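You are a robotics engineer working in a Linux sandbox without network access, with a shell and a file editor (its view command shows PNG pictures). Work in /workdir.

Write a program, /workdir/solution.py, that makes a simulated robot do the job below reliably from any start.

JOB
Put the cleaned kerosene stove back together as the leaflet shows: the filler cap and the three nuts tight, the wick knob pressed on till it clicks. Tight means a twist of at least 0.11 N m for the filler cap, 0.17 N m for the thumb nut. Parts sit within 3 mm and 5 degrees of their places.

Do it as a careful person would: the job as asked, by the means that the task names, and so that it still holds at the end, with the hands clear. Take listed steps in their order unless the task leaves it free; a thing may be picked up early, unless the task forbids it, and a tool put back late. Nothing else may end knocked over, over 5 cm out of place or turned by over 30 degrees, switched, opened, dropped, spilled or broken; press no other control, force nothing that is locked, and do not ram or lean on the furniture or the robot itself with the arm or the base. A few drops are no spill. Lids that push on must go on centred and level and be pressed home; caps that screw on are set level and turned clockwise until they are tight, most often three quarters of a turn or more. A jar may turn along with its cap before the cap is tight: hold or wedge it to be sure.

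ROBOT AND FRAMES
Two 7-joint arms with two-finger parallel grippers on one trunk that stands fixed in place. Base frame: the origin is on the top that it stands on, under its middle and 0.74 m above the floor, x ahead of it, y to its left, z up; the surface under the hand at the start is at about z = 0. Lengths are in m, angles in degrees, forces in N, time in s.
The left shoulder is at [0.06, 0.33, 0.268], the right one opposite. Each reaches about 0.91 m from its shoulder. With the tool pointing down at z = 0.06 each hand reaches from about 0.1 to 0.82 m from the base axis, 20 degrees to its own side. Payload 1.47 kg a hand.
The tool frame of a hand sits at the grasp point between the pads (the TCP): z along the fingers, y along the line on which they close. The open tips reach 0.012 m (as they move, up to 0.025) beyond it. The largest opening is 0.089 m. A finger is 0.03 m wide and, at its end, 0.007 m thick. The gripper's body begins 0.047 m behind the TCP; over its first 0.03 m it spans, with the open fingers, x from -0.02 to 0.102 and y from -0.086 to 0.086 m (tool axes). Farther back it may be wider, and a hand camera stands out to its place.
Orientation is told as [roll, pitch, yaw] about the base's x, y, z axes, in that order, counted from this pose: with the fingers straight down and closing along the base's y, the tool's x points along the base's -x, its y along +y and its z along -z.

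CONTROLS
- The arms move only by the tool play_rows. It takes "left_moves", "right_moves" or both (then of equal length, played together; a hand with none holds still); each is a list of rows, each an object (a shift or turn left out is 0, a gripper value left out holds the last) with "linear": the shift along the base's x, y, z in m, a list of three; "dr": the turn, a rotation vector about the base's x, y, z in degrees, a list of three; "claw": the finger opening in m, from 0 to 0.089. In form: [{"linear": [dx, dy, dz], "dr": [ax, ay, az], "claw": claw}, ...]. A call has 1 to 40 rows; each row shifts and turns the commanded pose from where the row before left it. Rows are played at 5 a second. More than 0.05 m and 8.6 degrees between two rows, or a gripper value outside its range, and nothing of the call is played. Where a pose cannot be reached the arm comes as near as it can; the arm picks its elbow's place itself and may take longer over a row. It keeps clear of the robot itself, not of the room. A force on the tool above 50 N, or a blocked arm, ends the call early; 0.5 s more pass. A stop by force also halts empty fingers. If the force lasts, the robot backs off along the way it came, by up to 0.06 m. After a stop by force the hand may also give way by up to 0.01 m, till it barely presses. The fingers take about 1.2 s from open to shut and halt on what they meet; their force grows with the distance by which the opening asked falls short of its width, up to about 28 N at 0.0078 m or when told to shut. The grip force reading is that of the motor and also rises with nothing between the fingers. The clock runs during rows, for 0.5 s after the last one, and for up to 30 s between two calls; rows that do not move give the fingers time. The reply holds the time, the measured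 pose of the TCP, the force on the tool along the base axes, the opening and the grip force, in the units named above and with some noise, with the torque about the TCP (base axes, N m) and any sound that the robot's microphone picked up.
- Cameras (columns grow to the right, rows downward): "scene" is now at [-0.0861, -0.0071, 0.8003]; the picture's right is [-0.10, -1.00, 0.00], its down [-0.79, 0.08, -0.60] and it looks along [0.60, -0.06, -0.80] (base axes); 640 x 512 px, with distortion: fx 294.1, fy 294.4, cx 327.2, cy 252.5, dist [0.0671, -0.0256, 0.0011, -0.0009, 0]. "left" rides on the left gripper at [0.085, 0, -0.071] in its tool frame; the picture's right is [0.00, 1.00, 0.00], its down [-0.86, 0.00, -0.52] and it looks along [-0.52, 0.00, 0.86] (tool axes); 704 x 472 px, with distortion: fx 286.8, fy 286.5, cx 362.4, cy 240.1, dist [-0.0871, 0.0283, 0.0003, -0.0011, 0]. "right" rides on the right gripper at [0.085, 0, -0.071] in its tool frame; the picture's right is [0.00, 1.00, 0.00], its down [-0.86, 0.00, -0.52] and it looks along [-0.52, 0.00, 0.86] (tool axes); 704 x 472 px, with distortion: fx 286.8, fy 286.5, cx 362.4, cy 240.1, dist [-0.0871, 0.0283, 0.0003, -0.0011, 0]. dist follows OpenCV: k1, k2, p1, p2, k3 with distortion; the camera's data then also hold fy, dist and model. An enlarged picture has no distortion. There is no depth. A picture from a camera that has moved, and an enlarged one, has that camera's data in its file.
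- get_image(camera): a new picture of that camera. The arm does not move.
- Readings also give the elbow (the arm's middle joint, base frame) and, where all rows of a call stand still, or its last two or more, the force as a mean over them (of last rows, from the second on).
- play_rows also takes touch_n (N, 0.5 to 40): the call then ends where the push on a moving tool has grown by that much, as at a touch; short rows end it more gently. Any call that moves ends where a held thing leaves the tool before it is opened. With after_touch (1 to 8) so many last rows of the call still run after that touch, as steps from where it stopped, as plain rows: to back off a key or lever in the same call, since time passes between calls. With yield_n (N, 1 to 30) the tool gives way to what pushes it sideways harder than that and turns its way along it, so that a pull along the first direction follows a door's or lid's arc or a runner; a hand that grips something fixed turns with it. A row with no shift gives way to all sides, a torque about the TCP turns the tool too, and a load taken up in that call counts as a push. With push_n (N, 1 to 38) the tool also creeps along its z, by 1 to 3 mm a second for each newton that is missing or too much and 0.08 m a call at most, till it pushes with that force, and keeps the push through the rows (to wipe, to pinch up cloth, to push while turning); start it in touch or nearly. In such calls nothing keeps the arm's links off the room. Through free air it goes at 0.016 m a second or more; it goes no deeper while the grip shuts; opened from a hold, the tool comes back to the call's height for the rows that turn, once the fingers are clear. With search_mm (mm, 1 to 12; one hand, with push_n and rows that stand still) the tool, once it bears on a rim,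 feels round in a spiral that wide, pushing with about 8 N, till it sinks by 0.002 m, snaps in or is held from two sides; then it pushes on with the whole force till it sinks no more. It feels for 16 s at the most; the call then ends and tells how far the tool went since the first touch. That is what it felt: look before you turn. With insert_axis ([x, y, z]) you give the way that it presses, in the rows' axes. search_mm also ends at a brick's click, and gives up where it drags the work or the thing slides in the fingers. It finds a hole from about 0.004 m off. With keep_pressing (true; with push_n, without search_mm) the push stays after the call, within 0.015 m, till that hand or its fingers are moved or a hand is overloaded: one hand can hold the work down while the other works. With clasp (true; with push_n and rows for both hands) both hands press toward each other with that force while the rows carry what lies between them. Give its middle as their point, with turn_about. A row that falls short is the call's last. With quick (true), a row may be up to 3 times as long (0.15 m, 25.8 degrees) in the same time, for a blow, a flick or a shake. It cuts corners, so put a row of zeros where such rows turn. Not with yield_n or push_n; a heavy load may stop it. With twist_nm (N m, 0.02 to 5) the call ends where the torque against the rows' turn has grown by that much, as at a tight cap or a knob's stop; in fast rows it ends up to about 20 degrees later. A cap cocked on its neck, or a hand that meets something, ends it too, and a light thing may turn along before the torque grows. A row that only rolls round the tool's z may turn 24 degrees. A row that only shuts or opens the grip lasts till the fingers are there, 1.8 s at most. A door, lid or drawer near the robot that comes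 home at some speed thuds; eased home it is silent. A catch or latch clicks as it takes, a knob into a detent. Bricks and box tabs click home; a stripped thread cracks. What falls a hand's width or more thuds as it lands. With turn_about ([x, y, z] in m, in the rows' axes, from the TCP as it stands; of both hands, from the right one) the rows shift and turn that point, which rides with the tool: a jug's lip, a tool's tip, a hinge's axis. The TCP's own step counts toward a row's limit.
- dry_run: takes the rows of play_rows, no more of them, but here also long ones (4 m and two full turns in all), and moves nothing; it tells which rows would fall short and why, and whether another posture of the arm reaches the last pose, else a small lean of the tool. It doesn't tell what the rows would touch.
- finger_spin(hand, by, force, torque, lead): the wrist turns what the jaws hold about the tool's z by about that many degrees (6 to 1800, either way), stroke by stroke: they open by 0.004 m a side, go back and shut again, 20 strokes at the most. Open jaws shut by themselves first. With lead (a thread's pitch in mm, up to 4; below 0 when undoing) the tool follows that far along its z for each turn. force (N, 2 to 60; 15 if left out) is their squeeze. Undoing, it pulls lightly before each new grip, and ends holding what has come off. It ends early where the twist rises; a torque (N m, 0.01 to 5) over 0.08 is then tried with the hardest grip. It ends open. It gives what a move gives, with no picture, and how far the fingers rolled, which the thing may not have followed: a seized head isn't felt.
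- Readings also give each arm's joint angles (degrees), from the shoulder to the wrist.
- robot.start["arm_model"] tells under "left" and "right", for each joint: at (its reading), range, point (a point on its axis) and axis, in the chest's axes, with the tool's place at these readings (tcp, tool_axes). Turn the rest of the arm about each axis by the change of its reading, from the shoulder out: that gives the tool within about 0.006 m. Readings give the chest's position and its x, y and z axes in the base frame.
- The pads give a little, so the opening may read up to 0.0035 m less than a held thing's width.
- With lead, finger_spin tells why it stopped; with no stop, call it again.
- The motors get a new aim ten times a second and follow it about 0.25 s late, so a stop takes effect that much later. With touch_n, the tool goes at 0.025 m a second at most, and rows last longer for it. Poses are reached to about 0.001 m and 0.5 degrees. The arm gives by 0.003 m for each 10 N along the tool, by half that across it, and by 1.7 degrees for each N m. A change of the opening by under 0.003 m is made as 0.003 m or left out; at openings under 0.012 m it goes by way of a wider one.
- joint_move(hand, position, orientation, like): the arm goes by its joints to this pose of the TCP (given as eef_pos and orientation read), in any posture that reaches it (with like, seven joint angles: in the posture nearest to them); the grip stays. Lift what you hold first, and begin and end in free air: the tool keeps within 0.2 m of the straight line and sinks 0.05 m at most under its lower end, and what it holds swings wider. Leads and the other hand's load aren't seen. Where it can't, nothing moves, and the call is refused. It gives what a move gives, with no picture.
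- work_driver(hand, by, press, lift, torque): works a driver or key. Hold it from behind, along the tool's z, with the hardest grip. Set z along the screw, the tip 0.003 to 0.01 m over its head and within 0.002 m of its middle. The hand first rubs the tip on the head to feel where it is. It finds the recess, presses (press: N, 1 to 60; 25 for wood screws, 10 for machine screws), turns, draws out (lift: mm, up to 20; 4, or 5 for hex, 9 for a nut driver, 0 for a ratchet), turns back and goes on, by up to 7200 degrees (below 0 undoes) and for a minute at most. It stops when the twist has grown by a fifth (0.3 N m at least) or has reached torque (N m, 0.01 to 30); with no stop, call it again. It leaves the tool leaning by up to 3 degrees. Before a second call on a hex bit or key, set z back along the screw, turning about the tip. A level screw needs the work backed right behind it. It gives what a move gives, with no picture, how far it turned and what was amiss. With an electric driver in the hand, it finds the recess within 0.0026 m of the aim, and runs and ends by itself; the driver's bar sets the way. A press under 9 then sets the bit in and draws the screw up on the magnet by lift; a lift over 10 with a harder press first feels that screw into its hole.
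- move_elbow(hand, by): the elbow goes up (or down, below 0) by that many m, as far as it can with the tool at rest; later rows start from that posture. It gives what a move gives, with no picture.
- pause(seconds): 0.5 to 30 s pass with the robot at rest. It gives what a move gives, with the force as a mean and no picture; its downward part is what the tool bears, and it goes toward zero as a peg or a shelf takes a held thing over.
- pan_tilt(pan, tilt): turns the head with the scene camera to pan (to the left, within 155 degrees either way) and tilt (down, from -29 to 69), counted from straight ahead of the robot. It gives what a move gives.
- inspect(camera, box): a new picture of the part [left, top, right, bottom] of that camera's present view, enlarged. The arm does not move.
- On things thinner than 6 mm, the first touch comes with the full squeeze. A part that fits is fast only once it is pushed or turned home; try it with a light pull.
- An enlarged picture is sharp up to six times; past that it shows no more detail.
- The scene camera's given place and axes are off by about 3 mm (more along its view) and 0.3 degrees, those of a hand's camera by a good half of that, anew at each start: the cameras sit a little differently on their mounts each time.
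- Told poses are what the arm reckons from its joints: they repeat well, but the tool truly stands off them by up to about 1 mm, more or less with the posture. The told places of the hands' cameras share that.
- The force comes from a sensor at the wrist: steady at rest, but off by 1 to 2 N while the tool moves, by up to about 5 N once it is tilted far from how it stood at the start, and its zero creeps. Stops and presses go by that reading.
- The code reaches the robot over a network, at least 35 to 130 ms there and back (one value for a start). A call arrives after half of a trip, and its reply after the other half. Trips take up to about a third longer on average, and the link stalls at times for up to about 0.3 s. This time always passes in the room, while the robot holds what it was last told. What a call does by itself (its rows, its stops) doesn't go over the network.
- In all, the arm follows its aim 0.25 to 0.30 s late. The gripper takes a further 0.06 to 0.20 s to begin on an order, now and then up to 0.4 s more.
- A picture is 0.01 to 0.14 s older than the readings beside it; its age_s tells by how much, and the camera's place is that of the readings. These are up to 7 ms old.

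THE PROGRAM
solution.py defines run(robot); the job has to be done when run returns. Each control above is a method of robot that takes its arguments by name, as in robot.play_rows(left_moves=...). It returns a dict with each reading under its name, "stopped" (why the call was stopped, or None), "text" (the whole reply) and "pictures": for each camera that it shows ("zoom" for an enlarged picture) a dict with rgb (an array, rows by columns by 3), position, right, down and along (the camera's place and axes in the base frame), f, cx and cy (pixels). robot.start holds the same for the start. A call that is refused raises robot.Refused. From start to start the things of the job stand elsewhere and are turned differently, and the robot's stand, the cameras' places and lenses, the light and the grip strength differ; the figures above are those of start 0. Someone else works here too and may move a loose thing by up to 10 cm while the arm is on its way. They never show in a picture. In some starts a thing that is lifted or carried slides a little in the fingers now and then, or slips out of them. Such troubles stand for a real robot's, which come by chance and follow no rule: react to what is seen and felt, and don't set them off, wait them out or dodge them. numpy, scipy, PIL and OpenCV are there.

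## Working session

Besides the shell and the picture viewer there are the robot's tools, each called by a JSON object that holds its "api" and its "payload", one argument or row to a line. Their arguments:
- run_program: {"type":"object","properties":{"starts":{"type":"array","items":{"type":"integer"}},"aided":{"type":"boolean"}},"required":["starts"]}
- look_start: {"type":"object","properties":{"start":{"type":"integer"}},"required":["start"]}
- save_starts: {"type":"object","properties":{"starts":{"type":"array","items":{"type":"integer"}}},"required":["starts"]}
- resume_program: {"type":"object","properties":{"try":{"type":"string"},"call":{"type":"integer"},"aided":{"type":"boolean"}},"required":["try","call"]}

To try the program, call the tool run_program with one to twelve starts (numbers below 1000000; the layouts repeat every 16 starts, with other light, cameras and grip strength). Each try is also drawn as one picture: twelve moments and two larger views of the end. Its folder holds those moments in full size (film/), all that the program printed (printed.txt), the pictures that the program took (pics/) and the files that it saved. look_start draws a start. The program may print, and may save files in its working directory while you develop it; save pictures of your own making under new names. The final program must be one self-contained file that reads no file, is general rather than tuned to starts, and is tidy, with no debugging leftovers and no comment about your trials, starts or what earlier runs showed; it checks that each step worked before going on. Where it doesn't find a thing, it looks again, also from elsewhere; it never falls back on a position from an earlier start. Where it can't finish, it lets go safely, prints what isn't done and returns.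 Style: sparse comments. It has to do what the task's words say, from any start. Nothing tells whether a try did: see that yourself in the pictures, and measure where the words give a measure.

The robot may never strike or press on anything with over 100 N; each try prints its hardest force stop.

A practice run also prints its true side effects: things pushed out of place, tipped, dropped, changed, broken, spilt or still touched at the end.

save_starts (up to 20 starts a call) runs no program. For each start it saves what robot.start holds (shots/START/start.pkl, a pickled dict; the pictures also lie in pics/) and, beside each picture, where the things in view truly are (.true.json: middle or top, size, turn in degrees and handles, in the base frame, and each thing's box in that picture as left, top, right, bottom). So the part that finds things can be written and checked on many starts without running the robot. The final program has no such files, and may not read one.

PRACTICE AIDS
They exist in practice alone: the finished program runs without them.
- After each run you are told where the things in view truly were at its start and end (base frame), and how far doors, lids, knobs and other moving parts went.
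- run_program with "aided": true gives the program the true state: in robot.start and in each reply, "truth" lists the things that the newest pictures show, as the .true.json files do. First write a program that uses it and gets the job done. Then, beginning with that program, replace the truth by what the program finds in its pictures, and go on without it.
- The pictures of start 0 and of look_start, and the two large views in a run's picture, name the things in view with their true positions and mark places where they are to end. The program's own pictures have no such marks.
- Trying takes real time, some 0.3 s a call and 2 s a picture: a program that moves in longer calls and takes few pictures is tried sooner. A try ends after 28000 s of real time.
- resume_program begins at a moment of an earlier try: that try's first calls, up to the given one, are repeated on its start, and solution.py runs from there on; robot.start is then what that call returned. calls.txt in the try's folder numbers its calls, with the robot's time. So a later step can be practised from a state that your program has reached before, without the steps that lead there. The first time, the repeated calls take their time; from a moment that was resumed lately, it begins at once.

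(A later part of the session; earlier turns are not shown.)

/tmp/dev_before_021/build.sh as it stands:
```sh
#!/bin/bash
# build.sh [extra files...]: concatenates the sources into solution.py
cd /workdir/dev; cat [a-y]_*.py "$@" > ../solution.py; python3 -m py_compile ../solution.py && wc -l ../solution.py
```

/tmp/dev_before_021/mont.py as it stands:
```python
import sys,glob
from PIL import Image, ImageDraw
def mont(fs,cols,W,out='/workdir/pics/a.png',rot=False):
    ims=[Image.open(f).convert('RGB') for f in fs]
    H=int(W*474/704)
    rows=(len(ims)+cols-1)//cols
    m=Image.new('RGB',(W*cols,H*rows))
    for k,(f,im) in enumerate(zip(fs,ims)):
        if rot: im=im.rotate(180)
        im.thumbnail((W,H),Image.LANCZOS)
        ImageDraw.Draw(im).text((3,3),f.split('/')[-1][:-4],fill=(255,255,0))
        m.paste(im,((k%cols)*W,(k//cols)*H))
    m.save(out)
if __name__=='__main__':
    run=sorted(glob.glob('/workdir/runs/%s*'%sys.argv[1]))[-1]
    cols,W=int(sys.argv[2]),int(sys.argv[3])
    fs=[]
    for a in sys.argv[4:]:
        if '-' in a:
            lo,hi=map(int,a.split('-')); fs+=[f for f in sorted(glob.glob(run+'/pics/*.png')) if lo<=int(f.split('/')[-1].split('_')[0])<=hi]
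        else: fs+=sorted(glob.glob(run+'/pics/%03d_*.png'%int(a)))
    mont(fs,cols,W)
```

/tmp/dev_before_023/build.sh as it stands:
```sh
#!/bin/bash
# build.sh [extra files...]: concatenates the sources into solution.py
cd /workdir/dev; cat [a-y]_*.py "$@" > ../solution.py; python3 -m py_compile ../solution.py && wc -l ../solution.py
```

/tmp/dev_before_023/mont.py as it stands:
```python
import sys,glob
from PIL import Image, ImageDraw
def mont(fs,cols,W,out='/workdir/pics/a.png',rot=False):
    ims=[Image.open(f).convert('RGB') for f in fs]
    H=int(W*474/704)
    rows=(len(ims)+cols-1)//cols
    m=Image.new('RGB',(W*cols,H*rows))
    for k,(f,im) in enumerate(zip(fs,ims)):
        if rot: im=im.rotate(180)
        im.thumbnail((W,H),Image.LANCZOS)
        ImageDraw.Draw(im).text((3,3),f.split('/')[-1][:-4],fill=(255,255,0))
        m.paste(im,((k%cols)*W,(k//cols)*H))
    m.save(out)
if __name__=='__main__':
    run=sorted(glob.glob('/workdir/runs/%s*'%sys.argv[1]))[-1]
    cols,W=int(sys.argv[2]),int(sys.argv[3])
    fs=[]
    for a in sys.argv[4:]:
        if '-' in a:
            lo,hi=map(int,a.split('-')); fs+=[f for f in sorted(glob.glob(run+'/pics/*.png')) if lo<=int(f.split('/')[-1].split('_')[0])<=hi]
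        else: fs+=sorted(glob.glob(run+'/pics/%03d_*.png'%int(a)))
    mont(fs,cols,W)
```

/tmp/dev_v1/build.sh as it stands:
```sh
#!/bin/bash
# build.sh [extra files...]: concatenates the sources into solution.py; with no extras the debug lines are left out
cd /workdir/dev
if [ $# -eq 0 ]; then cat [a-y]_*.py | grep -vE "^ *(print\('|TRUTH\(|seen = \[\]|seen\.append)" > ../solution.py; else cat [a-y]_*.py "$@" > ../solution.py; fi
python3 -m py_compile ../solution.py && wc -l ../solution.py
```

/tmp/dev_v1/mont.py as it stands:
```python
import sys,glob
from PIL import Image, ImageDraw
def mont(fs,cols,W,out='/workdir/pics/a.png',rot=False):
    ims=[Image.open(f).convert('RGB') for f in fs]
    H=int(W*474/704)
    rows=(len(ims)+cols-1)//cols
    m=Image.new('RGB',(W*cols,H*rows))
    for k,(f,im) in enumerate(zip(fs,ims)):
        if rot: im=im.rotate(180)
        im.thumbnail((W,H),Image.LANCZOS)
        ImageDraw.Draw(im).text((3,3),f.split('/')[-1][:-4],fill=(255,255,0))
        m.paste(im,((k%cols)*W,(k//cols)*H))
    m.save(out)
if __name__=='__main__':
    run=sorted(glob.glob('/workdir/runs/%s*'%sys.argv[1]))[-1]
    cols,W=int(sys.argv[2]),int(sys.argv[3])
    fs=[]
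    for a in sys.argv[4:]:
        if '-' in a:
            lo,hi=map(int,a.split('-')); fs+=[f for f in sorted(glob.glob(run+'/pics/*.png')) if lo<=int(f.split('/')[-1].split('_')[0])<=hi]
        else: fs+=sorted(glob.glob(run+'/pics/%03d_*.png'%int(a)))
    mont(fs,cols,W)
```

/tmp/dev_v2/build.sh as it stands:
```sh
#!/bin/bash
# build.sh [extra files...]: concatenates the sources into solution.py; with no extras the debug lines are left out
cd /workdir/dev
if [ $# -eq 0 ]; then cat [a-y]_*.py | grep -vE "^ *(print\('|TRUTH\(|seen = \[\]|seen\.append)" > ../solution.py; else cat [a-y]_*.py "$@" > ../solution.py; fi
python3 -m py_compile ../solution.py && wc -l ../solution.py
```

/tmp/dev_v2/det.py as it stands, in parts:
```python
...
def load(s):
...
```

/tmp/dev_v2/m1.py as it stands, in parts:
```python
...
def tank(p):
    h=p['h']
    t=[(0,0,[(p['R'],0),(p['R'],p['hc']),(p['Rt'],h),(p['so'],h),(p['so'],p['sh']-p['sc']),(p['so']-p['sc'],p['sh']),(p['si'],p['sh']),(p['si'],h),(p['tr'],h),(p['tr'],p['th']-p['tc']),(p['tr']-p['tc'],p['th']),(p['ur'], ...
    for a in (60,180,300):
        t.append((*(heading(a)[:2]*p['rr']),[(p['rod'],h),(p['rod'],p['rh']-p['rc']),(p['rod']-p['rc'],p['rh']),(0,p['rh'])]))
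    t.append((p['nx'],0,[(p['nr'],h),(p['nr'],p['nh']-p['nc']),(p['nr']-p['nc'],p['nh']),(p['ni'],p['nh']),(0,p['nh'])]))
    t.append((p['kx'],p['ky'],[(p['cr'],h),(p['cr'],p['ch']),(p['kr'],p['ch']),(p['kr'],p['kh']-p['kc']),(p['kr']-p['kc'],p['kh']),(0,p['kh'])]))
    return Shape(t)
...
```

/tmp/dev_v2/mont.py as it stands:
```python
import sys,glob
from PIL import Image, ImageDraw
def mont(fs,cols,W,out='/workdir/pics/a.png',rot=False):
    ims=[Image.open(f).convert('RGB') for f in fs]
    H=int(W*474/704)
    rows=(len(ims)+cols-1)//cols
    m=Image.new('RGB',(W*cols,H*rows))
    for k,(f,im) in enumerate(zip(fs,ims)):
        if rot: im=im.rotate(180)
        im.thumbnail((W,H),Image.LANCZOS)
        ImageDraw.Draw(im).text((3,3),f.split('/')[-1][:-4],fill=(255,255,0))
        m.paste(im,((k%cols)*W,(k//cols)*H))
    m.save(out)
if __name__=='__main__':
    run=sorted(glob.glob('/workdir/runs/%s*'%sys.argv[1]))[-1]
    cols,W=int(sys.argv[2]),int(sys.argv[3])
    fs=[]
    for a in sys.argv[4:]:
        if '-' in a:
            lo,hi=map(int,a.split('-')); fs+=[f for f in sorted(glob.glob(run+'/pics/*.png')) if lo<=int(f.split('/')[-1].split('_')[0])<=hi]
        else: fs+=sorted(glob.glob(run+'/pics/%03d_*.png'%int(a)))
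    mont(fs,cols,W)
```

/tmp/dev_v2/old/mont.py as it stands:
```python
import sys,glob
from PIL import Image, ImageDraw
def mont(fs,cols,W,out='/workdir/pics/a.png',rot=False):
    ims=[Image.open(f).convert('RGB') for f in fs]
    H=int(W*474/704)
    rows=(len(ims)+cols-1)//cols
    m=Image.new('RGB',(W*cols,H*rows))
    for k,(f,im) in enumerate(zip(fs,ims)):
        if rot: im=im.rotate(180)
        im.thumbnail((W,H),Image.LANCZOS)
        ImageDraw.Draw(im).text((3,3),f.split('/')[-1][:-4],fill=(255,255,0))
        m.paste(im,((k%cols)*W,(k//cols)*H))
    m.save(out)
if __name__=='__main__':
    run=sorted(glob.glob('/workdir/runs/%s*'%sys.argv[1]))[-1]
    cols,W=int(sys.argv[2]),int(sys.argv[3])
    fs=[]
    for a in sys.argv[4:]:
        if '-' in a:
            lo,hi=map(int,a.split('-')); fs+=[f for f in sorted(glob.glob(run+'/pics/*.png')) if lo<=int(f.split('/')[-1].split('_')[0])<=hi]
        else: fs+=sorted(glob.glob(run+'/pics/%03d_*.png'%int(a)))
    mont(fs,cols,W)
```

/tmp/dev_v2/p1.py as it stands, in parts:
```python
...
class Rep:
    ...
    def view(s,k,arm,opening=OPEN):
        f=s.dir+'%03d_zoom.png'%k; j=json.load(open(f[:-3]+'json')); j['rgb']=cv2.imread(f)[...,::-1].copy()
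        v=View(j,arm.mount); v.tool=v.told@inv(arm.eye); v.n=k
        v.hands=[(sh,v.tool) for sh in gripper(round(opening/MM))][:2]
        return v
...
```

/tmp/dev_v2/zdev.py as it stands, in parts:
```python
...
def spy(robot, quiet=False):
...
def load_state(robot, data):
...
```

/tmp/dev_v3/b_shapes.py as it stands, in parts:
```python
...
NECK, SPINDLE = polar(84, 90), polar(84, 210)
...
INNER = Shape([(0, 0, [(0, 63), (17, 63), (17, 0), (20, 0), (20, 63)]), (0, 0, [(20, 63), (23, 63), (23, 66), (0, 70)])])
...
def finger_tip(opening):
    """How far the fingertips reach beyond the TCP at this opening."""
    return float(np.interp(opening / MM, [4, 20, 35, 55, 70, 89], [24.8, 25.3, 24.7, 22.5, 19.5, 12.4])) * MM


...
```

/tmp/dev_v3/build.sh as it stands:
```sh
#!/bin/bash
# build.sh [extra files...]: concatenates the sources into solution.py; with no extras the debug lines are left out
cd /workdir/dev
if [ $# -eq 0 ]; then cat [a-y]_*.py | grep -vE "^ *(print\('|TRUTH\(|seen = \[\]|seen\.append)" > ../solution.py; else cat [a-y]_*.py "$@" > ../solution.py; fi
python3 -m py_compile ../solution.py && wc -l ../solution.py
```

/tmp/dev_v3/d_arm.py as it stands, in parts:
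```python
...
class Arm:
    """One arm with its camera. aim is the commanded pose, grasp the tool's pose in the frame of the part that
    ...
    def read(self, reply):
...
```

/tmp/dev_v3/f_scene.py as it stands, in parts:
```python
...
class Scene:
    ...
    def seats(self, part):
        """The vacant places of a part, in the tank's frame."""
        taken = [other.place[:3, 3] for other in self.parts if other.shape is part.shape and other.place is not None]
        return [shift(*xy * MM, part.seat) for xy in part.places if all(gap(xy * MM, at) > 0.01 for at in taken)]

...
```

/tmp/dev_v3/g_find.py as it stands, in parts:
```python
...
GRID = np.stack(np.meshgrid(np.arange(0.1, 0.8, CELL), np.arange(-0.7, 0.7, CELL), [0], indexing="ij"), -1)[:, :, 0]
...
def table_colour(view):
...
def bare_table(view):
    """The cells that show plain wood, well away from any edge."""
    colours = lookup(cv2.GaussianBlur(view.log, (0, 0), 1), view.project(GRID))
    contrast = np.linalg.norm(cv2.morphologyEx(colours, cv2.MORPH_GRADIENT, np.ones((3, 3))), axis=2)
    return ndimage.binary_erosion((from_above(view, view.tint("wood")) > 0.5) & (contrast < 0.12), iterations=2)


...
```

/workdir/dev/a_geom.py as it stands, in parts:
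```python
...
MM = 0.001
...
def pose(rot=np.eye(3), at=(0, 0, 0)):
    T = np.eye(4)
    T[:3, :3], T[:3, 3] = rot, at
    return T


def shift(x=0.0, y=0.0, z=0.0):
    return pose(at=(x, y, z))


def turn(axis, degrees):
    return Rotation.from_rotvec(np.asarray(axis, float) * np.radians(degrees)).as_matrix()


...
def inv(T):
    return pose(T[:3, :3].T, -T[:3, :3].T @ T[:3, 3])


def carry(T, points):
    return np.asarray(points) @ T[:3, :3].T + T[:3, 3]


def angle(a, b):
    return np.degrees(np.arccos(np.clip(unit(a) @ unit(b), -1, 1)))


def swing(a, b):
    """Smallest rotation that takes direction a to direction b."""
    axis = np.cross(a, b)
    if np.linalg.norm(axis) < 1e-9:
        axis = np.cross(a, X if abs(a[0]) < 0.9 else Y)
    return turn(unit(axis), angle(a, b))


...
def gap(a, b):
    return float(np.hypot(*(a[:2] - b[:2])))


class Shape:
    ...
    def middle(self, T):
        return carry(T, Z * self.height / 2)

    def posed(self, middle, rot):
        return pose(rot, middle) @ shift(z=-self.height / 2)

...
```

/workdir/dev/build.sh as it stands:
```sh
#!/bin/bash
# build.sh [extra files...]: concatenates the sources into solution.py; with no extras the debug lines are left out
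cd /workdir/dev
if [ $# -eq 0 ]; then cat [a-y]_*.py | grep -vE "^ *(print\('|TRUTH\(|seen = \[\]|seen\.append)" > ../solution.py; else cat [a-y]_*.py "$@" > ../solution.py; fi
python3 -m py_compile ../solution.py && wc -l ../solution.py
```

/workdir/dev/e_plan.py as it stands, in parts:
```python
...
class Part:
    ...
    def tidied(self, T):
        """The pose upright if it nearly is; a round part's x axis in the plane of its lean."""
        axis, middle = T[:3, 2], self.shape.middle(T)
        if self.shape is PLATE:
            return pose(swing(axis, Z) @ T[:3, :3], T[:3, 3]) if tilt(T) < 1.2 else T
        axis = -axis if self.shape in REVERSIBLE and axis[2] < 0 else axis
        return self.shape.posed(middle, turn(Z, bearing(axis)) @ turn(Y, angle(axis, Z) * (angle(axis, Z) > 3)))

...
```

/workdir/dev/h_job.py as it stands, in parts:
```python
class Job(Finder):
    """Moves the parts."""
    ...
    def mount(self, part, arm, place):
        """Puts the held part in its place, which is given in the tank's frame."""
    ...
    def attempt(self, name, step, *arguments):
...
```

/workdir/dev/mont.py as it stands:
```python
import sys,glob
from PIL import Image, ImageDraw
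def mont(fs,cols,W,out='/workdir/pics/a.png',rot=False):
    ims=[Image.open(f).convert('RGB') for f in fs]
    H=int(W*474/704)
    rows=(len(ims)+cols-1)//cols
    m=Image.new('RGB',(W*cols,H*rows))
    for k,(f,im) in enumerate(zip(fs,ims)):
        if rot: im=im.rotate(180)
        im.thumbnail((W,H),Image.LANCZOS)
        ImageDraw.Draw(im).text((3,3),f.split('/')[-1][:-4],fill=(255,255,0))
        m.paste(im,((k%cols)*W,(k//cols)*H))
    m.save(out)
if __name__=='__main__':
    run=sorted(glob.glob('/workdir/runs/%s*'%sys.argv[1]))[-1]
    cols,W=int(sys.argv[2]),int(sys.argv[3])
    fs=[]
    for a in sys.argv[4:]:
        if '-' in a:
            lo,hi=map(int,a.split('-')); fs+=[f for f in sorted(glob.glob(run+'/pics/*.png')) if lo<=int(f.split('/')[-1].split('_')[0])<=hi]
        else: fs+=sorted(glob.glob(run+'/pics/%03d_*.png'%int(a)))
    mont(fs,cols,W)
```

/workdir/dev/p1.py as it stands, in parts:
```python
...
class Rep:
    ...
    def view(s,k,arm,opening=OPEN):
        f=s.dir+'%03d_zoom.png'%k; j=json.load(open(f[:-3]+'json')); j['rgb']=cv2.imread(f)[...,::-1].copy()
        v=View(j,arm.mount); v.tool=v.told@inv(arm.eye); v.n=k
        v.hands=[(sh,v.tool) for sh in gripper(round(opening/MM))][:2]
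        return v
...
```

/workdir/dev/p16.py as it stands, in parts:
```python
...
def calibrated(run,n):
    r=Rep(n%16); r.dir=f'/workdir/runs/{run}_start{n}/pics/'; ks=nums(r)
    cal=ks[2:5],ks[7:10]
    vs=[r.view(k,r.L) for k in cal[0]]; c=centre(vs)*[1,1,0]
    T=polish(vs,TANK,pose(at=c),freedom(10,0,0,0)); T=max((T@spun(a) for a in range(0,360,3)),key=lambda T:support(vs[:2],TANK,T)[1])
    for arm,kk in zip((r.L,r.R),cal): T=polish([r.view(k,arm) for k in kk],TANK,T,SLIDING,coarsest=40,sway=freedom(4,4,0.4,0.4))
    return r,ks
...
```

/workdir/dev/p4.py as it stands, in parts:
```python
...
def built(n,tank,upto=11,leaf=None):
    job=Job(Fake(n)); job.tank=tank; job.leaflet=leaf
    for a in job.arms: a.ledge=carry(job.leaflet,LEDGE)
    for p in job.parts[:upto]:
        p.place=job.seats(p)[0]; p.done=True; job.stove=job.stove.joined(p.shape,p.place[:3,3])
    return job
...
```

```bash
cd /workdir/dev; sed -n '700,760p' ../runs/029_start116/calls.txt | tr '\n' ';' | sed 's/ s play_rows//g'; echo; ls ../runs/029_start116/pics | grep png | sed 's/_zoom.png//g' | tail -40 | tr '\n' ' '; grep -c inspect ../runs/029_start116/calls.txt;  grep inspect ../runs/029_start116/calls.txt | tail -24 | cut -d' ' -f1 | tr '\n' ' '; python3 mont.py 029_start116 6 260 750-800
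```

```text
700 1189.5;701 1190.8;702 1190.9 s inspect;703 1191.0 s inspect;704 1192.5;705 1195.0;706 1197.0;707 1197.1 s inspect;708 1198.6;709 1200.2;710 1201.5;711 1202.7;712 1203.9;713 1206.1;714 1208.3;715 1210.5;716 1211.7;717 1211.8 s inspect;718 1215.3;719 1215.5 s inspect;720 1219.0;721 1220.2 s move_elbow;722 1220.4 s inspect;723 1220.5 s inspect;724 1222.7;725 1230.2;726 1231.7;727 1237.7;728 1237.8 s inspect;729 1243.5;730 1243.6 s inspect;731 1245.4 s inspect;732 1252.0;733 1253.4;734 1254.3 s move_elbow;735 1260.8;736 1263.5;737 1264.5 s move_elbow;738 1264.7 s inspect;739 1266.3;740 1268.1;741 1269.3;742 1270.5;743 1272.2;744 1273.4;745 1306.0;746 1312.7;747 1314.2;748 1320.2;749 1320.3 s inspect;750 1326.0;751 1326.2 s inspect;752 1327.9 s inspect;753 1334.4;754 1335.3 s move_elbow;755 1336.7;756 1338.1 s move_elbow;757 1344.7;758 1347.3;759 1348.2 s move_elbow;760 1348.3 s inspect;
531 534 542 543 544 562 563 569 579 580 581 592 593 597 607 608 609 624 628 670 719 757 758 762 773 775 778 779 784 786 787 794 806 808 809 818 831 833 834 842 154
558 573 577 617 665 702 703 707 717 719 722 723 728 730 731 738 749 751 752 760 772 774 775 783 
```

View /workdir/pics/a.png

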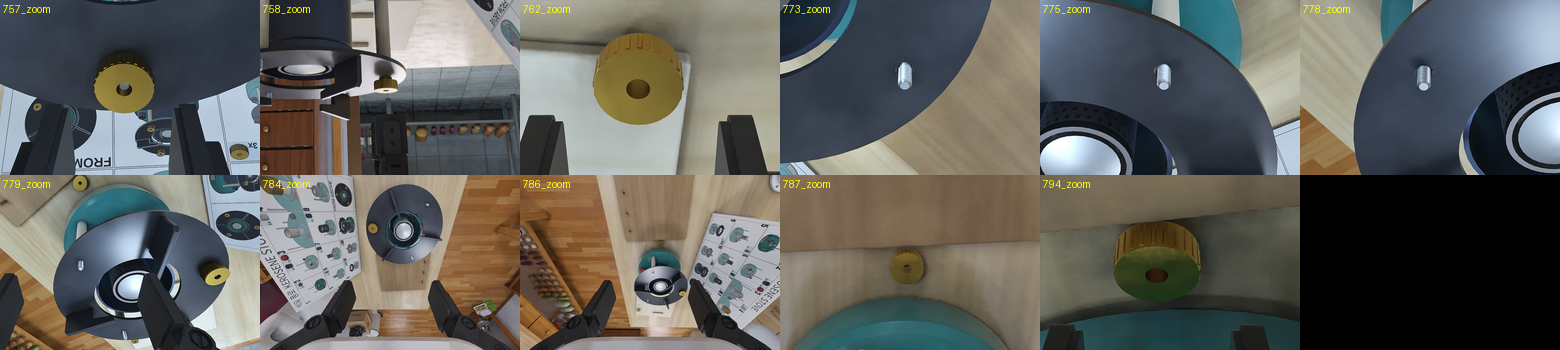

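{"api": "save_starts", "payload": {
  "starts": [116]
}}

```text
shots/116: start.pkl, pics/000_scene.true.json, pics/000_right.true.json, pics/000_left.true.json
```

```bash
cd /workdir/dev; cat > p18.py <<'E'
exec(open('/workdir/dev/p16.py').read().split("if __name__=='__main__':\n  r,_=")[0])
del sets,keep
r,ks=calibrated('029',116)
job=built(116,pose(turn(Z,81+180),(0.509,0.071,0)),11,pose(turn(Z,84-90),(0.216,0.024,0))@shift(x=0.097))
print([ (job.tank@P)[:3,3] for P in job.seats(job.parts[11])], carry(job.tank,np.r_[NECK*MM,0]))
nut=job.parts[11]; nut.place=min(job.seats(nut),key=lambda P:gap((job.tank@P)[:3,3],np.array([0.422,0.084]))); nut.done=True
for p in job.parts[:13]: p.at=None
job.parts[12].last=np.array([0.54,-0.012,0.25])
job.parts[13].at=shift(0.651,0.458,0.008); job.parts[13].doubtful=False
for a,b in zip(job.arms,(r.L,r.R)):
    a.mount[:]=b.mount
for a,k in zip(job.arms,ks[:2]): a.table=table_colour(r.view(k,a))
for k in ks[5:7]: v=r.view(k,r.L); v.table=job.arms[0].table; job.bare|=bare_table(v)
for k in ks[10:12]: v=r.view(k,r.R); v.table=job.arms[1].table; job.bare|=bare_table(v)
arms=[{k:(dict(v,rgb=np.zeros(v['rgb'].shape[:2]+(0,))) if k=='lens' else v) for k,v in vars(a).items() if k not in ('robot','other','part')} for a in job.arms]
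extra={k:v for k,v in vars(job).items() if k in ('tank','leaflet','bare','top')}
st=pickle.dumps(dict(v=2,extra=extra,arms=arms,parts=[(p.at,p.place,p.done,p.doubtful,p.last) for p in job.parts],n=723))
import zlib,base64
open('zs1.py','w').write('''
import zlib, base64
STATE = zlib.decompress(base64.b64decode(%r))
def run(robot):
    robot = spy(robot, quiet=True)
    job = load_state(robot, pickle.loads(STATE))
    reply = robot.pause(seconds=0.5)
    for a in job.arms:
        a.read(reply); a.aim = a.pose
    job.parts[12].tries = 1
    _pick = Job.pick
    def pick(self, part, arm, at, grasp):
        q = carry(inv(grasp), part.hold)
        print('PICK', arm.name, part.cramped, 'lean %%.0f aside %%.0f depth %%.1f' %% (angle(grasp[:3, 2], -Z), q[0] * 1e3, (finger_tip(part.width) - q[2]) * 1e3), at[:3, 3])
        _pick(self, part, arm, at, grasp)
    Job.pick = pick
    try:
        for k in (12, 13):
            job.attempt(job.parts[k].name, job.install, job.parts[k])
        job.attempt('end', job.let_go)
    except Exception:
        print(traceback.format_exc())
    print('END', [p.name for p in job.parts if not p.done])
'''%base64.b64encode(zlib.compress(st)))
E
python3 p18.py; cat ../shots/116/pics/000_scene.true.json | python3 -c "import json,sys; [print(t['name'],t['centre']) for t in json.load(sys.stdin) if 'nut' in t['name']]" 2>&1 | tail -4; ./build.sh zdev.py zs1.py; python3 mont.py 029_start116 4 300 40-50 >/dev/null; python3 - <<'E'
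import json
print(json.load(open('/workdir/runs/029_start116/pics/762_zoom.json')))
E
```

```text
[array([ 0.5405, -0.0112,  0.176 ]), array([0.5644, 0.1394, 0.176 ]), array([0.4221, 0.0848, 0.176 ])] [0.592  0.0579 0.    ]
  File "<string>", line 1, in <module>
    import json,sys; [print(t['name'],t['centre']) for t in json.load(sys.stdin) if 'nut' in t['name']]
                                                                                             ~^^^^^^^^
TypeError: string indices must be integers, not 'str'
1828 ../solution.py
{'position': [0.7323, 0.2779, 0.1473], 'right': [-0.0358, -0.9993, 0.0035], 'down': [-0.8524, 0.0324, 0.5218], 'along': [-0.5216, 0.0158, -0.853], 'f': 1472.4, 'cx': 358.9, 'cy': 193.1, 'age_s': 0.083}
```

```bash
cd /workdir/dev; sed -i 's/^job.parts\[13\].at=.*/job.parts[13].at=None; job.parts[13].last=np.array([0.65,0.43,0])/' p18.py; python3 p18.py; ./build.sh zdev.py zs1.py
```

```text
[array([ 0.5405, -0.0112,  0.176 ]), array([0.5644, 0.1394, 0.176 ]), array([0.4221, 0.0848, 0.176 ])] [0.592  0.0579 0.    ]
1828 ../solution.py
```

{"api": "resume_program", "payload": {
  "try": "029_start116",
  "call": 723
}}

```text
start 116: the program ran to its end; ended at 2140 s after 411 calls; force stops 0; side effects: none; picture: runs/032_start116/film.png
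truly, at the start (base frame, m): kerosene stove tank middle [0.509, 0.07, 0.094], turned 81.0 degrees; wick ring middle [0.636, -0.334, 0.031], turned 41.0 degrees; wick guide middle [0.582, -0.116, 0.027], turned 93.0 degrees; inner flame tube middle [0.566, -0.211, 0.043], turned 93.0 degrees; outer flame tube middle [0.454, -0.12, 0.042], turned 110.0 degrees; stove chimney middle [0.47, -0.345, 0.061], turned 162.0 degrees; stove top plate middle [0.493, 0.42, 0.035], turned 83.0 degrees; spacer post middle [0.654, -0.262, 0.064], turned 93.0 degrees; spacer post middle [0.65, -0.192, 0.064], turned 93.0 degrees; spacer post middle [0.646, -0.122, 0.064], turned 93.0 degrees; filler cap middle [0.494, 0.274, 0.013], turned -140.0 degrees; wick knob middle [0.676, 0.523, 0.017], turned 109.0 degrees; thumb nut middle [0.649, 0.282, 0.015], turned -110.0 degrees; thumb nut middle [0.659, 0.407, 0.015], turned -156.0 degrees; thumb nut middle [0.651, 0.458, 0.015], turned 83.0 degrees; stove leaflet middle [0.216, 0.024, 0.133], turned 84.0 degrees
truly, at the end (base frame, m): kerosene stove tank middle [0.509, 0.071, 0.094], turned 81.0 degrees; wick ring middle [0.509, 0.071, 0.083], turned 93.0 degrees; wick guide middle [0.509, 0.071, 0.079], turned 43.0 degrees; inner flame tube middle [0.509, 0.071, 0.135], turned 122.0 degrees; outer flame tube middle [0.509, 0.071, 0.132], turned 137.0 degrees; stove chimney middle [0.509, 0.071, 0.113], turned -114.0 degrees; stove top plate middle [0.509, 0.071, 0.189], turned 81.0 degrees; spacer post middle [0.54, -0.011, 0.116], turned 132.0 degrees; spacer post middle [0.422, 0.084, 0.116], turned 130.0 degrees; spacer post middle [0.564, 0.139, 0.116], turned 72.0 degrees; filler cap middle [0.592, 0.058, 0.07],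 turned 148.0 degrees; wick knob middle [0.479, 0.149, 0.073], turned 16.0 degrees; thumb nut middle [0.54, -0.012, 0.183], turned 104.0 degrees; thumb nut middle [0.422, 0.084, 0.183], turned -151.0 degrees; thumb nut middle [0.564, 0.139, 0.183], turned 99.0 degrees; second stove board middle [0.523, 0.417, 0.009], turned 83.0 degrees
ow -0.039 -0.039 [ 13.5  20.  -40.9  67.3  13.3  97.2  65.9]
   cand thumb nut 999 [0.649 0.459 0.014] -> [0.649 0.457 0.015] 0 0.85 0.56 0.82 0.008
PICK left False lean 0 aside 0 depth 3.5 [0.649 0.457 0.008]
   elbow -0.052 -0.037 [  1.6  36.4 -16.8  93.4  12.7  52.2  -7.3]
   elbow -0.036 -0.036 [  1.7  35.8 -17.   92.9  11.9  53.1  -6.8]
   entered 2.5322441239455653 [ 0.154 -0.153  8.469]
   load [-1.1 -0.1  0. ] height 8.467755876054445
   load [-0.1 -0.3  0.6] height 5.267755876054436
   short 5.267755876054436
      off [-0.   1.7  2.4] [0.1 0.3 0.4]
      off [-0.   1.7  2.4] [0.1 0.3 0.4]
      off [0.2 0.3 2.7] [ 0.1  0.1 -0.1]
      off [0.2 0.3 2.7] [ 0.1  0.1 -0.1]
      off [0.2 0.3 2.7] [ 0.  -0.  -0.1]
      off [0.8 0.5 3.2] [ 0. -0.  0.]
      off [0.8 0.5 3.2] [ 0.  -0.  -0.1]
      off [0.8 0.5 3.2] [-0.1 -0.1 -0.1]
      off [ 0.4 -0.2  2.2] [0.1 0.2 0.2]
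      off [ 0.4 -0.1  2.2] [ 0.2  0.2 -0.1]
      off [0.6 0.5 4. ] [ 0.1 -0.   0.2]
      off [0.6 0.5 4. ] [ 0.1 -0.   0.2]
      off [-0.7 -0.3 -2.9] [-0.2 -0.4  0.2]
      off [-0.5 -0.4 -3. ] [-0.2 -0.4  0. ]
      off [0.9 1.  2.2] [-0.  -0.4 -0.4]
      off [0.9 1.  2.2] [ 0.  -0.4 -0.4]
      off [0.9 0.7 3.2] [-0.  -0.1  0. ]
      off [0.9 0.7 3.2] [-0.  -0.1  0. ]
      off [-0.4  0.4  1.8] [-0.  -0.1  0. ]
      off [-0.4 -0.3  1.5] [-0.   0.1  0. ]
      off [-0.4 -0.3  1.8] [-0.   0.1 -0.2]
      off [1.4 1.1 2.6] [0.1 0.1 0.3]
      off [1.4 1.1 2.6] [0.1 0.1 0.3]
      off [0.4 0.3 1.6] [0.  0.1 0.1]
      off [-0.   0.2  1.5] [-0.  -0.2  0.5]
      off [-0.   0.2  1.5] [-0.  -0.2  0.2]
      off [-0.1 -0.1  1.5] [-0.  -0.2  0.3]
      off [0.6 0.2 2.9] [-0.2  0.2  0.2]
      off [0.7 0.2 2.9] [-0.2  0.3  0.1]
      off [0.7 0.6 1.6] [-0.2  0.1  0.1]
      off [0.8 0.3 1.6] [ 0.1 -0.1 -0. ]
      off [0.  0.1 3.8] [-0.2 -0.  -0.2]
      off [0.  0.1 3.8] [-0.2 -0.  -0.2]
      off [-0.1  0.1  3.6] [-0.2 -0.  -0.2]
      off [-0.2  0.1  1.8] [ 0.  -0.  -0.1]
      off [-0.1  0.1  1.8] [ 0.   0.  -0.4]
      off [0.7 0.4 3.5] [-0.1 -0.1  0.2]
      off [0.7 0.4 3.5] [-0.1 -0.1  0.1]
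      off [-0.2  0.2  2.1] [0.3 0.1 0.2]
      off [-0.1  0.4  1.9] [ 0.3  0.1 -0.1]
      off [0.5 0.3 3. ] [ 0.1 -0.2  0.1]
      off [0.5 0.2 3. ] [ 0.1 -0.2 -0. ]
      off [0.1 0.3 0.5] [ 0.  -0.1  0.8]
   nip [ 0.16  0.21  0.13  0.15  0.12  0.1   0.1   0.11  0.1   0.08  0.07  0.01 -0.02  0.15  0.18  0.25]
   tightened 11 200 2120 True
   sits [-0.088 -0.612  0.364] 0.6 0.7 0.59
END []
```

```bash
cd /workdir/dev; ./build.sh; grep -vE '^ +(off|elbow|load)' ../runs/032_start116/printed.txt | cut -c1-220 | head -70; ls ../runs | tail -5
```

```text
1678 ../solution.py
   sits [ 0.088 -0.252  3.507] 4.9 0.08 0.0
   cand thumb nut 740 [ 0.505 -0.069  0.013] -> [ 0.505 -0.067  0.01 ] 0 0.82 0.75 0.83 0.003
PICK left False lean 20 aside 0 depth 3.5 [ 0.505 -0.067  0.003]
thumb nut: the fingers met something beside it
PICK right True lean 30 aside -6 depth -1.5 [ 0.506 -0.066  0.001]
thumb nut: the fingers met something beside it
PICK left True lean 30 aside -3 depth -0.5 [ 0.505 -0.065  0.   ]
thumb nut: the fingers met something beside it
thumb nut: no hand can take it where it lies
   cand thumb nut 787 [ 0.505 -0.072  0.018] -> [ 0.505 -0.068  0.009] 0 0.84 0.76 0.86 0.002
PICK left True lean 20 aside 0 depth 3.5 [ 0.505 -0.068  0.002]
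thumb nut: the fingers met something beside it
PICK right True lean 30 aside -3 depth -1.5 [ 0.506 -0.065  0.001]
thumb nut: the fingers met something beside it
PICK left True lean 30 aside -3 depth -0.5 [ 0.505 -0.065  0.   ]
thumb nut: the fingers met something beside it
thumb nut: no hand can take it where it lies
   cand thumb nut 833 [ 0.505 -0.072  0.018] -> [ 0.505 -0.068  0.01 ] 0 0.84 0.76 0.85 0.003
PICK left True lean 20 aside 0 depth 3.5 [ 0.505 -0.068  0.003]
thumb nut: the fingers met something beside it
PICK right True lean 30 aside 8 depth 1.5 [ 0.506 -0.066  0.001]
   entered 4.795155163949627 [ 0.252 -0.204  6.204]
   short 6.204844836050382
   nip [ 0.02  0.02  0.01 -0.01  0.02  0.02 -0.  ]
   nip [0.26]
   tightened 13 200 2164 True
   sits [-0.522  0.09   0.893] 0.4 0.82 0.53
   cand thumb nut 999 [0.649 0.459 0.014] -> [0.649 0.457 0.015] 0 0.85 0.56 0.82 0.008
PICK left False lean 0 aside 0 depth 3.5 [0.649 0.457 0.008]
   entered 2.5322441239455653 [ 0.154 -0.153  8.469]
   short 5.267755876054436
   nip [ 0.16  0.21  0.13  0.15  0.12  0.1   0.1   0.11  0.1   0.08  0.07  0.01 -0.02  0.15  0.18  0.25]
   tightened 11 200 2120 True
   sits [-0.088 -0.612  0.364] 0.6 0.7 0.59
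END []
029_start118
029_start119
030_start112
030_start116
032_start116
```

```bash
cd /workdir/dev; sed -n '300,328p' ../runs/030_start112/calls.txt | tr '\n' ';' | sed 's/ s play_rows//g'; echo; ls ../shots | tr '\n' ' '
```

```text
300 520.5 s inspect;301 522.7;302 526.1;303 526.1 s inspect;304 529.6;305 530.7 s move_elbow;306 532.5;307 533.7 s move_elbow;308 533.8 s inspect;309 561.6;310 563.6;311 563.7 s inspect;312 569.4;313 569.5 s inspect;314 570.9 s inspect;315 578.0;316 580.6;317 580.7 s inspect;318 583.0;319 586.4;320 586.5 s inspect;321 590.0;322 591.8;323 592.7 s move_elbow;324 592.8 s inspect;325 614.1;326 615.7;327 615.8 s inspect;328 617.3;
0 1 10 100 101 102 103 104 105 106 107 11 116 12 13 14 15 16 17 18 19 2 28 3 35 4 5 6 7 8 9 96 97 98 99 
```

{"api": "save_starts", "payload": {
  "starts": [112]
}}

```text
shots/112: start.pkl, pics/000_scene.true.json, pics/000_right.true.json, pics/000_left.true.json
```

```bash
cd /workdir/dev; cat > p19.py <<'E'
exec(open('/workdir/dev/p16.py').read().split("if __name__=='__main__':\n  r,_=")[0])
del sets,keep
r,ks=calibrated('030',112)
job=built(112,pose(turn(Z,91+180),(0.4475,0.013,0)),4,pose(turn(Z,85-90),(0.187,-0.044,0))@shift(x=0.097))
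true={4:None,5:(0.367,-0.262,0.042),6:(0.414,-0.467,0.06),7:(0.594,-0.378,0.064),8:(0.595,-0.308,0.064),9:(0.596,-0.238,0.064),10:(0.468,0.286,0.035)}
for k,p in enumerate(job.parts):
    p.at=p.shape.posed(np.array(true[k]),np.eye(3)) if true.get(k) else None
p=job.parts[4]; p.at=p.tidied(INNER.posed(np.array([0.6523,-0.4632,0.0209]),swing(Z,np.array([-0.9044,0.4257,-0.0289])))); p.doubtful=False
for a,b in zip(job.arms,(r.L,r.R)): a.mount[:]=b.mount
for a,k in zip(job.arms,ks[:2]): a.table=table_colour(r.view(k,a))
for k in ks[5:7]: v=r.view(k,r.L); v.table=job.arms[0].table; job.bare|=bare_table(v)
for k in ks[10:12]: v=r.view(k,r.R); v.table=job.arms[1].table; job.bare|=bare_table(v)
job.top=cv2.convexHull(GRID[job.bare][:,:2].astype(np.float32))
arms=[{k:(dict(v,rgb=np.zeros(v['rgb'].shape[:2]+(0,))) if k=='lens' else v) for k,v in vars(a).items() if k not in ('robot','other','part')} for a in job.arms]
extra={k:v for k,v in vars(job).items() if k in ('tank','leaflet','bare','top')}
st=pickle.dumps(dict(v=2,extra=extra,arms=arms,parts=[(p.at,p.place,p.done,p.doubtful,p.last) for p in job.parts],n=324))
import zlib,base64
open('zs1.py','w').write('''
import zlib, base64
STATE = zlib.decompress(base64.b64decode(%r))
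Arm.follow = _follow
def run(robot):
    robot = spy(robot, quiet=True)
    job = load_state(robot, pickle.loads(STATE))
    reply = robot.pause(seconds=0.5)
    for a in job.arms:
        a.read(reply); a.aim = a.pose
    job.parts[4].tries = 1
    _pick = Job.pick
    def pick(self, part, arm, at, grasp):
        q = carry(inv(grasp), part.hold)
        print('PICK', arm.name, part.cramped, 'lean %%.0f aside %%.0f depth %%.1f' %% (angle(grasp[:3, 2], -Z), q[0] * 1e3, (finger_tip(part.width) - q[2]) * 1e3), part.shape.middle(at), at[:3, 2])
        try: _pick(self, part, arm, at, grasp)
        finally: print('   opening', arm.opening)
    Job.pick = pick
    try:
        job.attempt(job.parts[4].name, job.install, job.parts[4])
        job.attempt('end', job.let_go)
    except Exception:
        print(traceback.format_exc())
    print('END', [p.name for p in job.parts if not p.done])
'''%base64.b64encode(zlib.compress(st)))
E
python3 p19.py && ./build.sh zdev.py zs1.py
```

```text
1829 ../solution.py
```

{"api": "resume_program", "payload": {
  "try": "030_start112",
  "call": 324
}}

```text
start 112: the program ran to its end; ended at 850 s after 113 calls; force stops 0; side effects: none; picture: runs/034_start112/film.png
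truly, at the start (base frame, m): kerosene stove tank middle [0.447, 0.013, 0.094], turned 91.0 degrees; wick ring middle [0.516, -0.176, 0.029], turned -52.0 degrees; wick guide middle [0.517, -0.307, 0.027], turned -169.0 degrees; inner flame tube middle [0.656, -0.465, 0.021], turned 67.0 degrees; outer flame tube middle [0.368, -0.262, 0.042], turned -98.0 degrees; stove chimney middle [0.416, -0.467, 0.06], turned 104.0 degrees; stove top plate middle [0.468, 0.286, 0.035], turned 94.0 degrees; spacer post middle [0.596, -0.376, 0.064], turned 90.0 degrees; spacer post middle [0.596, -0.306, 0.064], turned 90.0 degrees; spacer post middle [0.596, -0.236, 0.064], turned 90.0 degrees; filler cap middle [0.607, 0.15, 0.013], turned 114.0 degrees; wick knob middle [0.633, 0.396, 0.017], turned 152.0 degrees; thumb nut middle [0.651, 0.254, 0.011], turned -132.0 degrees; thumb nut middle [0.562, 0.436, 0.009], turned 122.0 degrees; thumb nut middle [0.62, 0.2, 0.015], turned 91.0 degrees; stove leaflet middle [0.187, -0.044, 0.133], turned 85.0 degrees
truly, at the end (base frame, m): kerosene stove tank middle [0.447, 0.013, 0.094], turned 91.0 degrees; wick ring middle [0.448, 0.013, 0.083], turned 37.0 degrees; wick guide middle [0.448, 0.013, 0.079], turned 127.0 degrees; inner flame tube middle [0.448, 0.013, 0.135], turned 66.0 degrees; outer flame tube middle [0.368, -0.262, 0.042], turned -98.0 degrees; stove chimney middle [0.416, -0.467, 0.06], turned 104.0 degrees; stove top plate middle [0.468, 0.286, 0.035], turned 94.0 degrees; spacer post middle [0.434, -0.345, 0.064], turned 154.0 degrees; spacer post middle [0.596, -0.306, 0.064], turned 90.0 degrees; spacer post middle [0.596, -0.236, 0.064], turned 90.0 degrees; filler cap middle [0.531, 0.015, 0.07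], turned -97.0 degrees; wick knob middle [0.404, 0.085, 0.073], turned 87.0 degrees; thumb nut middle [0.651, 0.254, 0.011], turned -132.0 degrees; thumb nut middle [0.562, 0.436, 0.009], turned 122.0 degrees; thumb nut middle [0.62, 0.2, 0.015], turned 91.0 degrees; first stove board middle [0.481, -0.32, 0.019], turned 90.0 degrees
PICK right False lean 0 aside 0 depth 16.0 [ 0.594 -0.378  0.064] [0. 0. 1.]
   opening 0.0152
PICK right False lean 50 aside -0 depth 12.0 [ 0.652 -0.463  0.021] [-0.904  0.426 -0.029]
   opening 0.0387
inner flame tube: the fingers did not close on it
inner flame tube: no hand can take it where it lies
   cand inner flame tube 355 [ 0.644 -0.466  0.023] -> [ 0.654 -0.466  0.017] 88 0.71 0.58 0.82 -0.005
   elbow 0.032 0.032 [ -4.3  33.1 -16.9  87.8  10.3  60.6  79.2]
   study [ 0.654 -0.466  0.017] 88 -> [ 0.656 -0.465  0.02 ] 85.2 0.49
PICK right True lean 90 aside 3 depth 12.0 [ 0.656 -0.465  0.02 ] [ 0.907 -0.412  0.084]
   opening 0.0453
   elbow 0.059 0.034 [-10.7  24.2 -18.9 111.5  10.9  46.   94.2]
   elbow 0.033 0.033 [ -9.8  22.2 -20.  110.9  10.2  48.6  94.6]
   study [ 0.552 -0.561  0.023] 90 -> [ 0.553 -0.56   0.021] 87.1 0.54
PICK right False lean 40 aside 0 depth 12.0 [ 0.553 -0.56   0.021] [-0.645 -0.762  0.051]
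   opening 0.0453
   elbow 0.146 0.06 [-94.4 -30.3 140.3  79.6 -16.6  94.7 -62.9]
   entered 6.475675814667681 [0.277 0.077 1.549]
   load [-0.1  0.  -0.2] height 1.5243241853323264
   short 0.7243241853323312
   elbow 0.065 0.045 [-101.1  -28.4  151.5   87.6  -21.1   87.5  -54.9]
   sits [-1.456  3.426  1.724] 0.4 0.53 0.89
   elbow 0.045 0.009 [-118.8  -25.2  174.7   84.5  -30.    93.8  -50.4]
   elbow 0.042 0.042 [-102.6  -15.9  139.1   97.9   11.1   70.4   -7.8]
   elbow 0.048 0.048 [-90.2 -13.7 124.2 103.3  12.2  68.9  78.8]
   sits [ 0.574 -0.122  0.096] 0.1 0.68 0.92
   elbow 0.04 0.04 [-92.6 -12.3 125.4  90.8  10.   82.   80.5]
   elbow -0.202 -0.074 [-138.9   16.5  107.8  108.3   15.7   92.4   63.7]
END ['outer flame tube', 'chimney', 'spacer post', 'spacer post', 'spacer post', 'top plate', 'thumb nut', 'thumb nut', 'thumb nut']
```

```bash
cd /workdir/dev; ./build.sh
```

```text
1678 ../solution.py
```

```bash
cd /workdir; cp solution.py /tmp/solution_v3.py; cp dev/[a-y]_*.py /tmp/dev_v3/; grep -nE "#|print\(|open\(|TRUTH|truth|pickle" solution.py; python3 -m pyflakes solution.py 2>&1 | head; awk 'length>130' solution.py | wc -l
```

```text
497:    # Its perforations can lead a coarse fit astray, and its ends look much alike.
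1643:                print(f"{name}: {trouble}")
1672:        print(trouble)
1676:        print(trouble)
1678:    print("Not done: " + ", ".join(left) if left else "The stove is assembled.")
python3.13: No module named pyflakes
0
```

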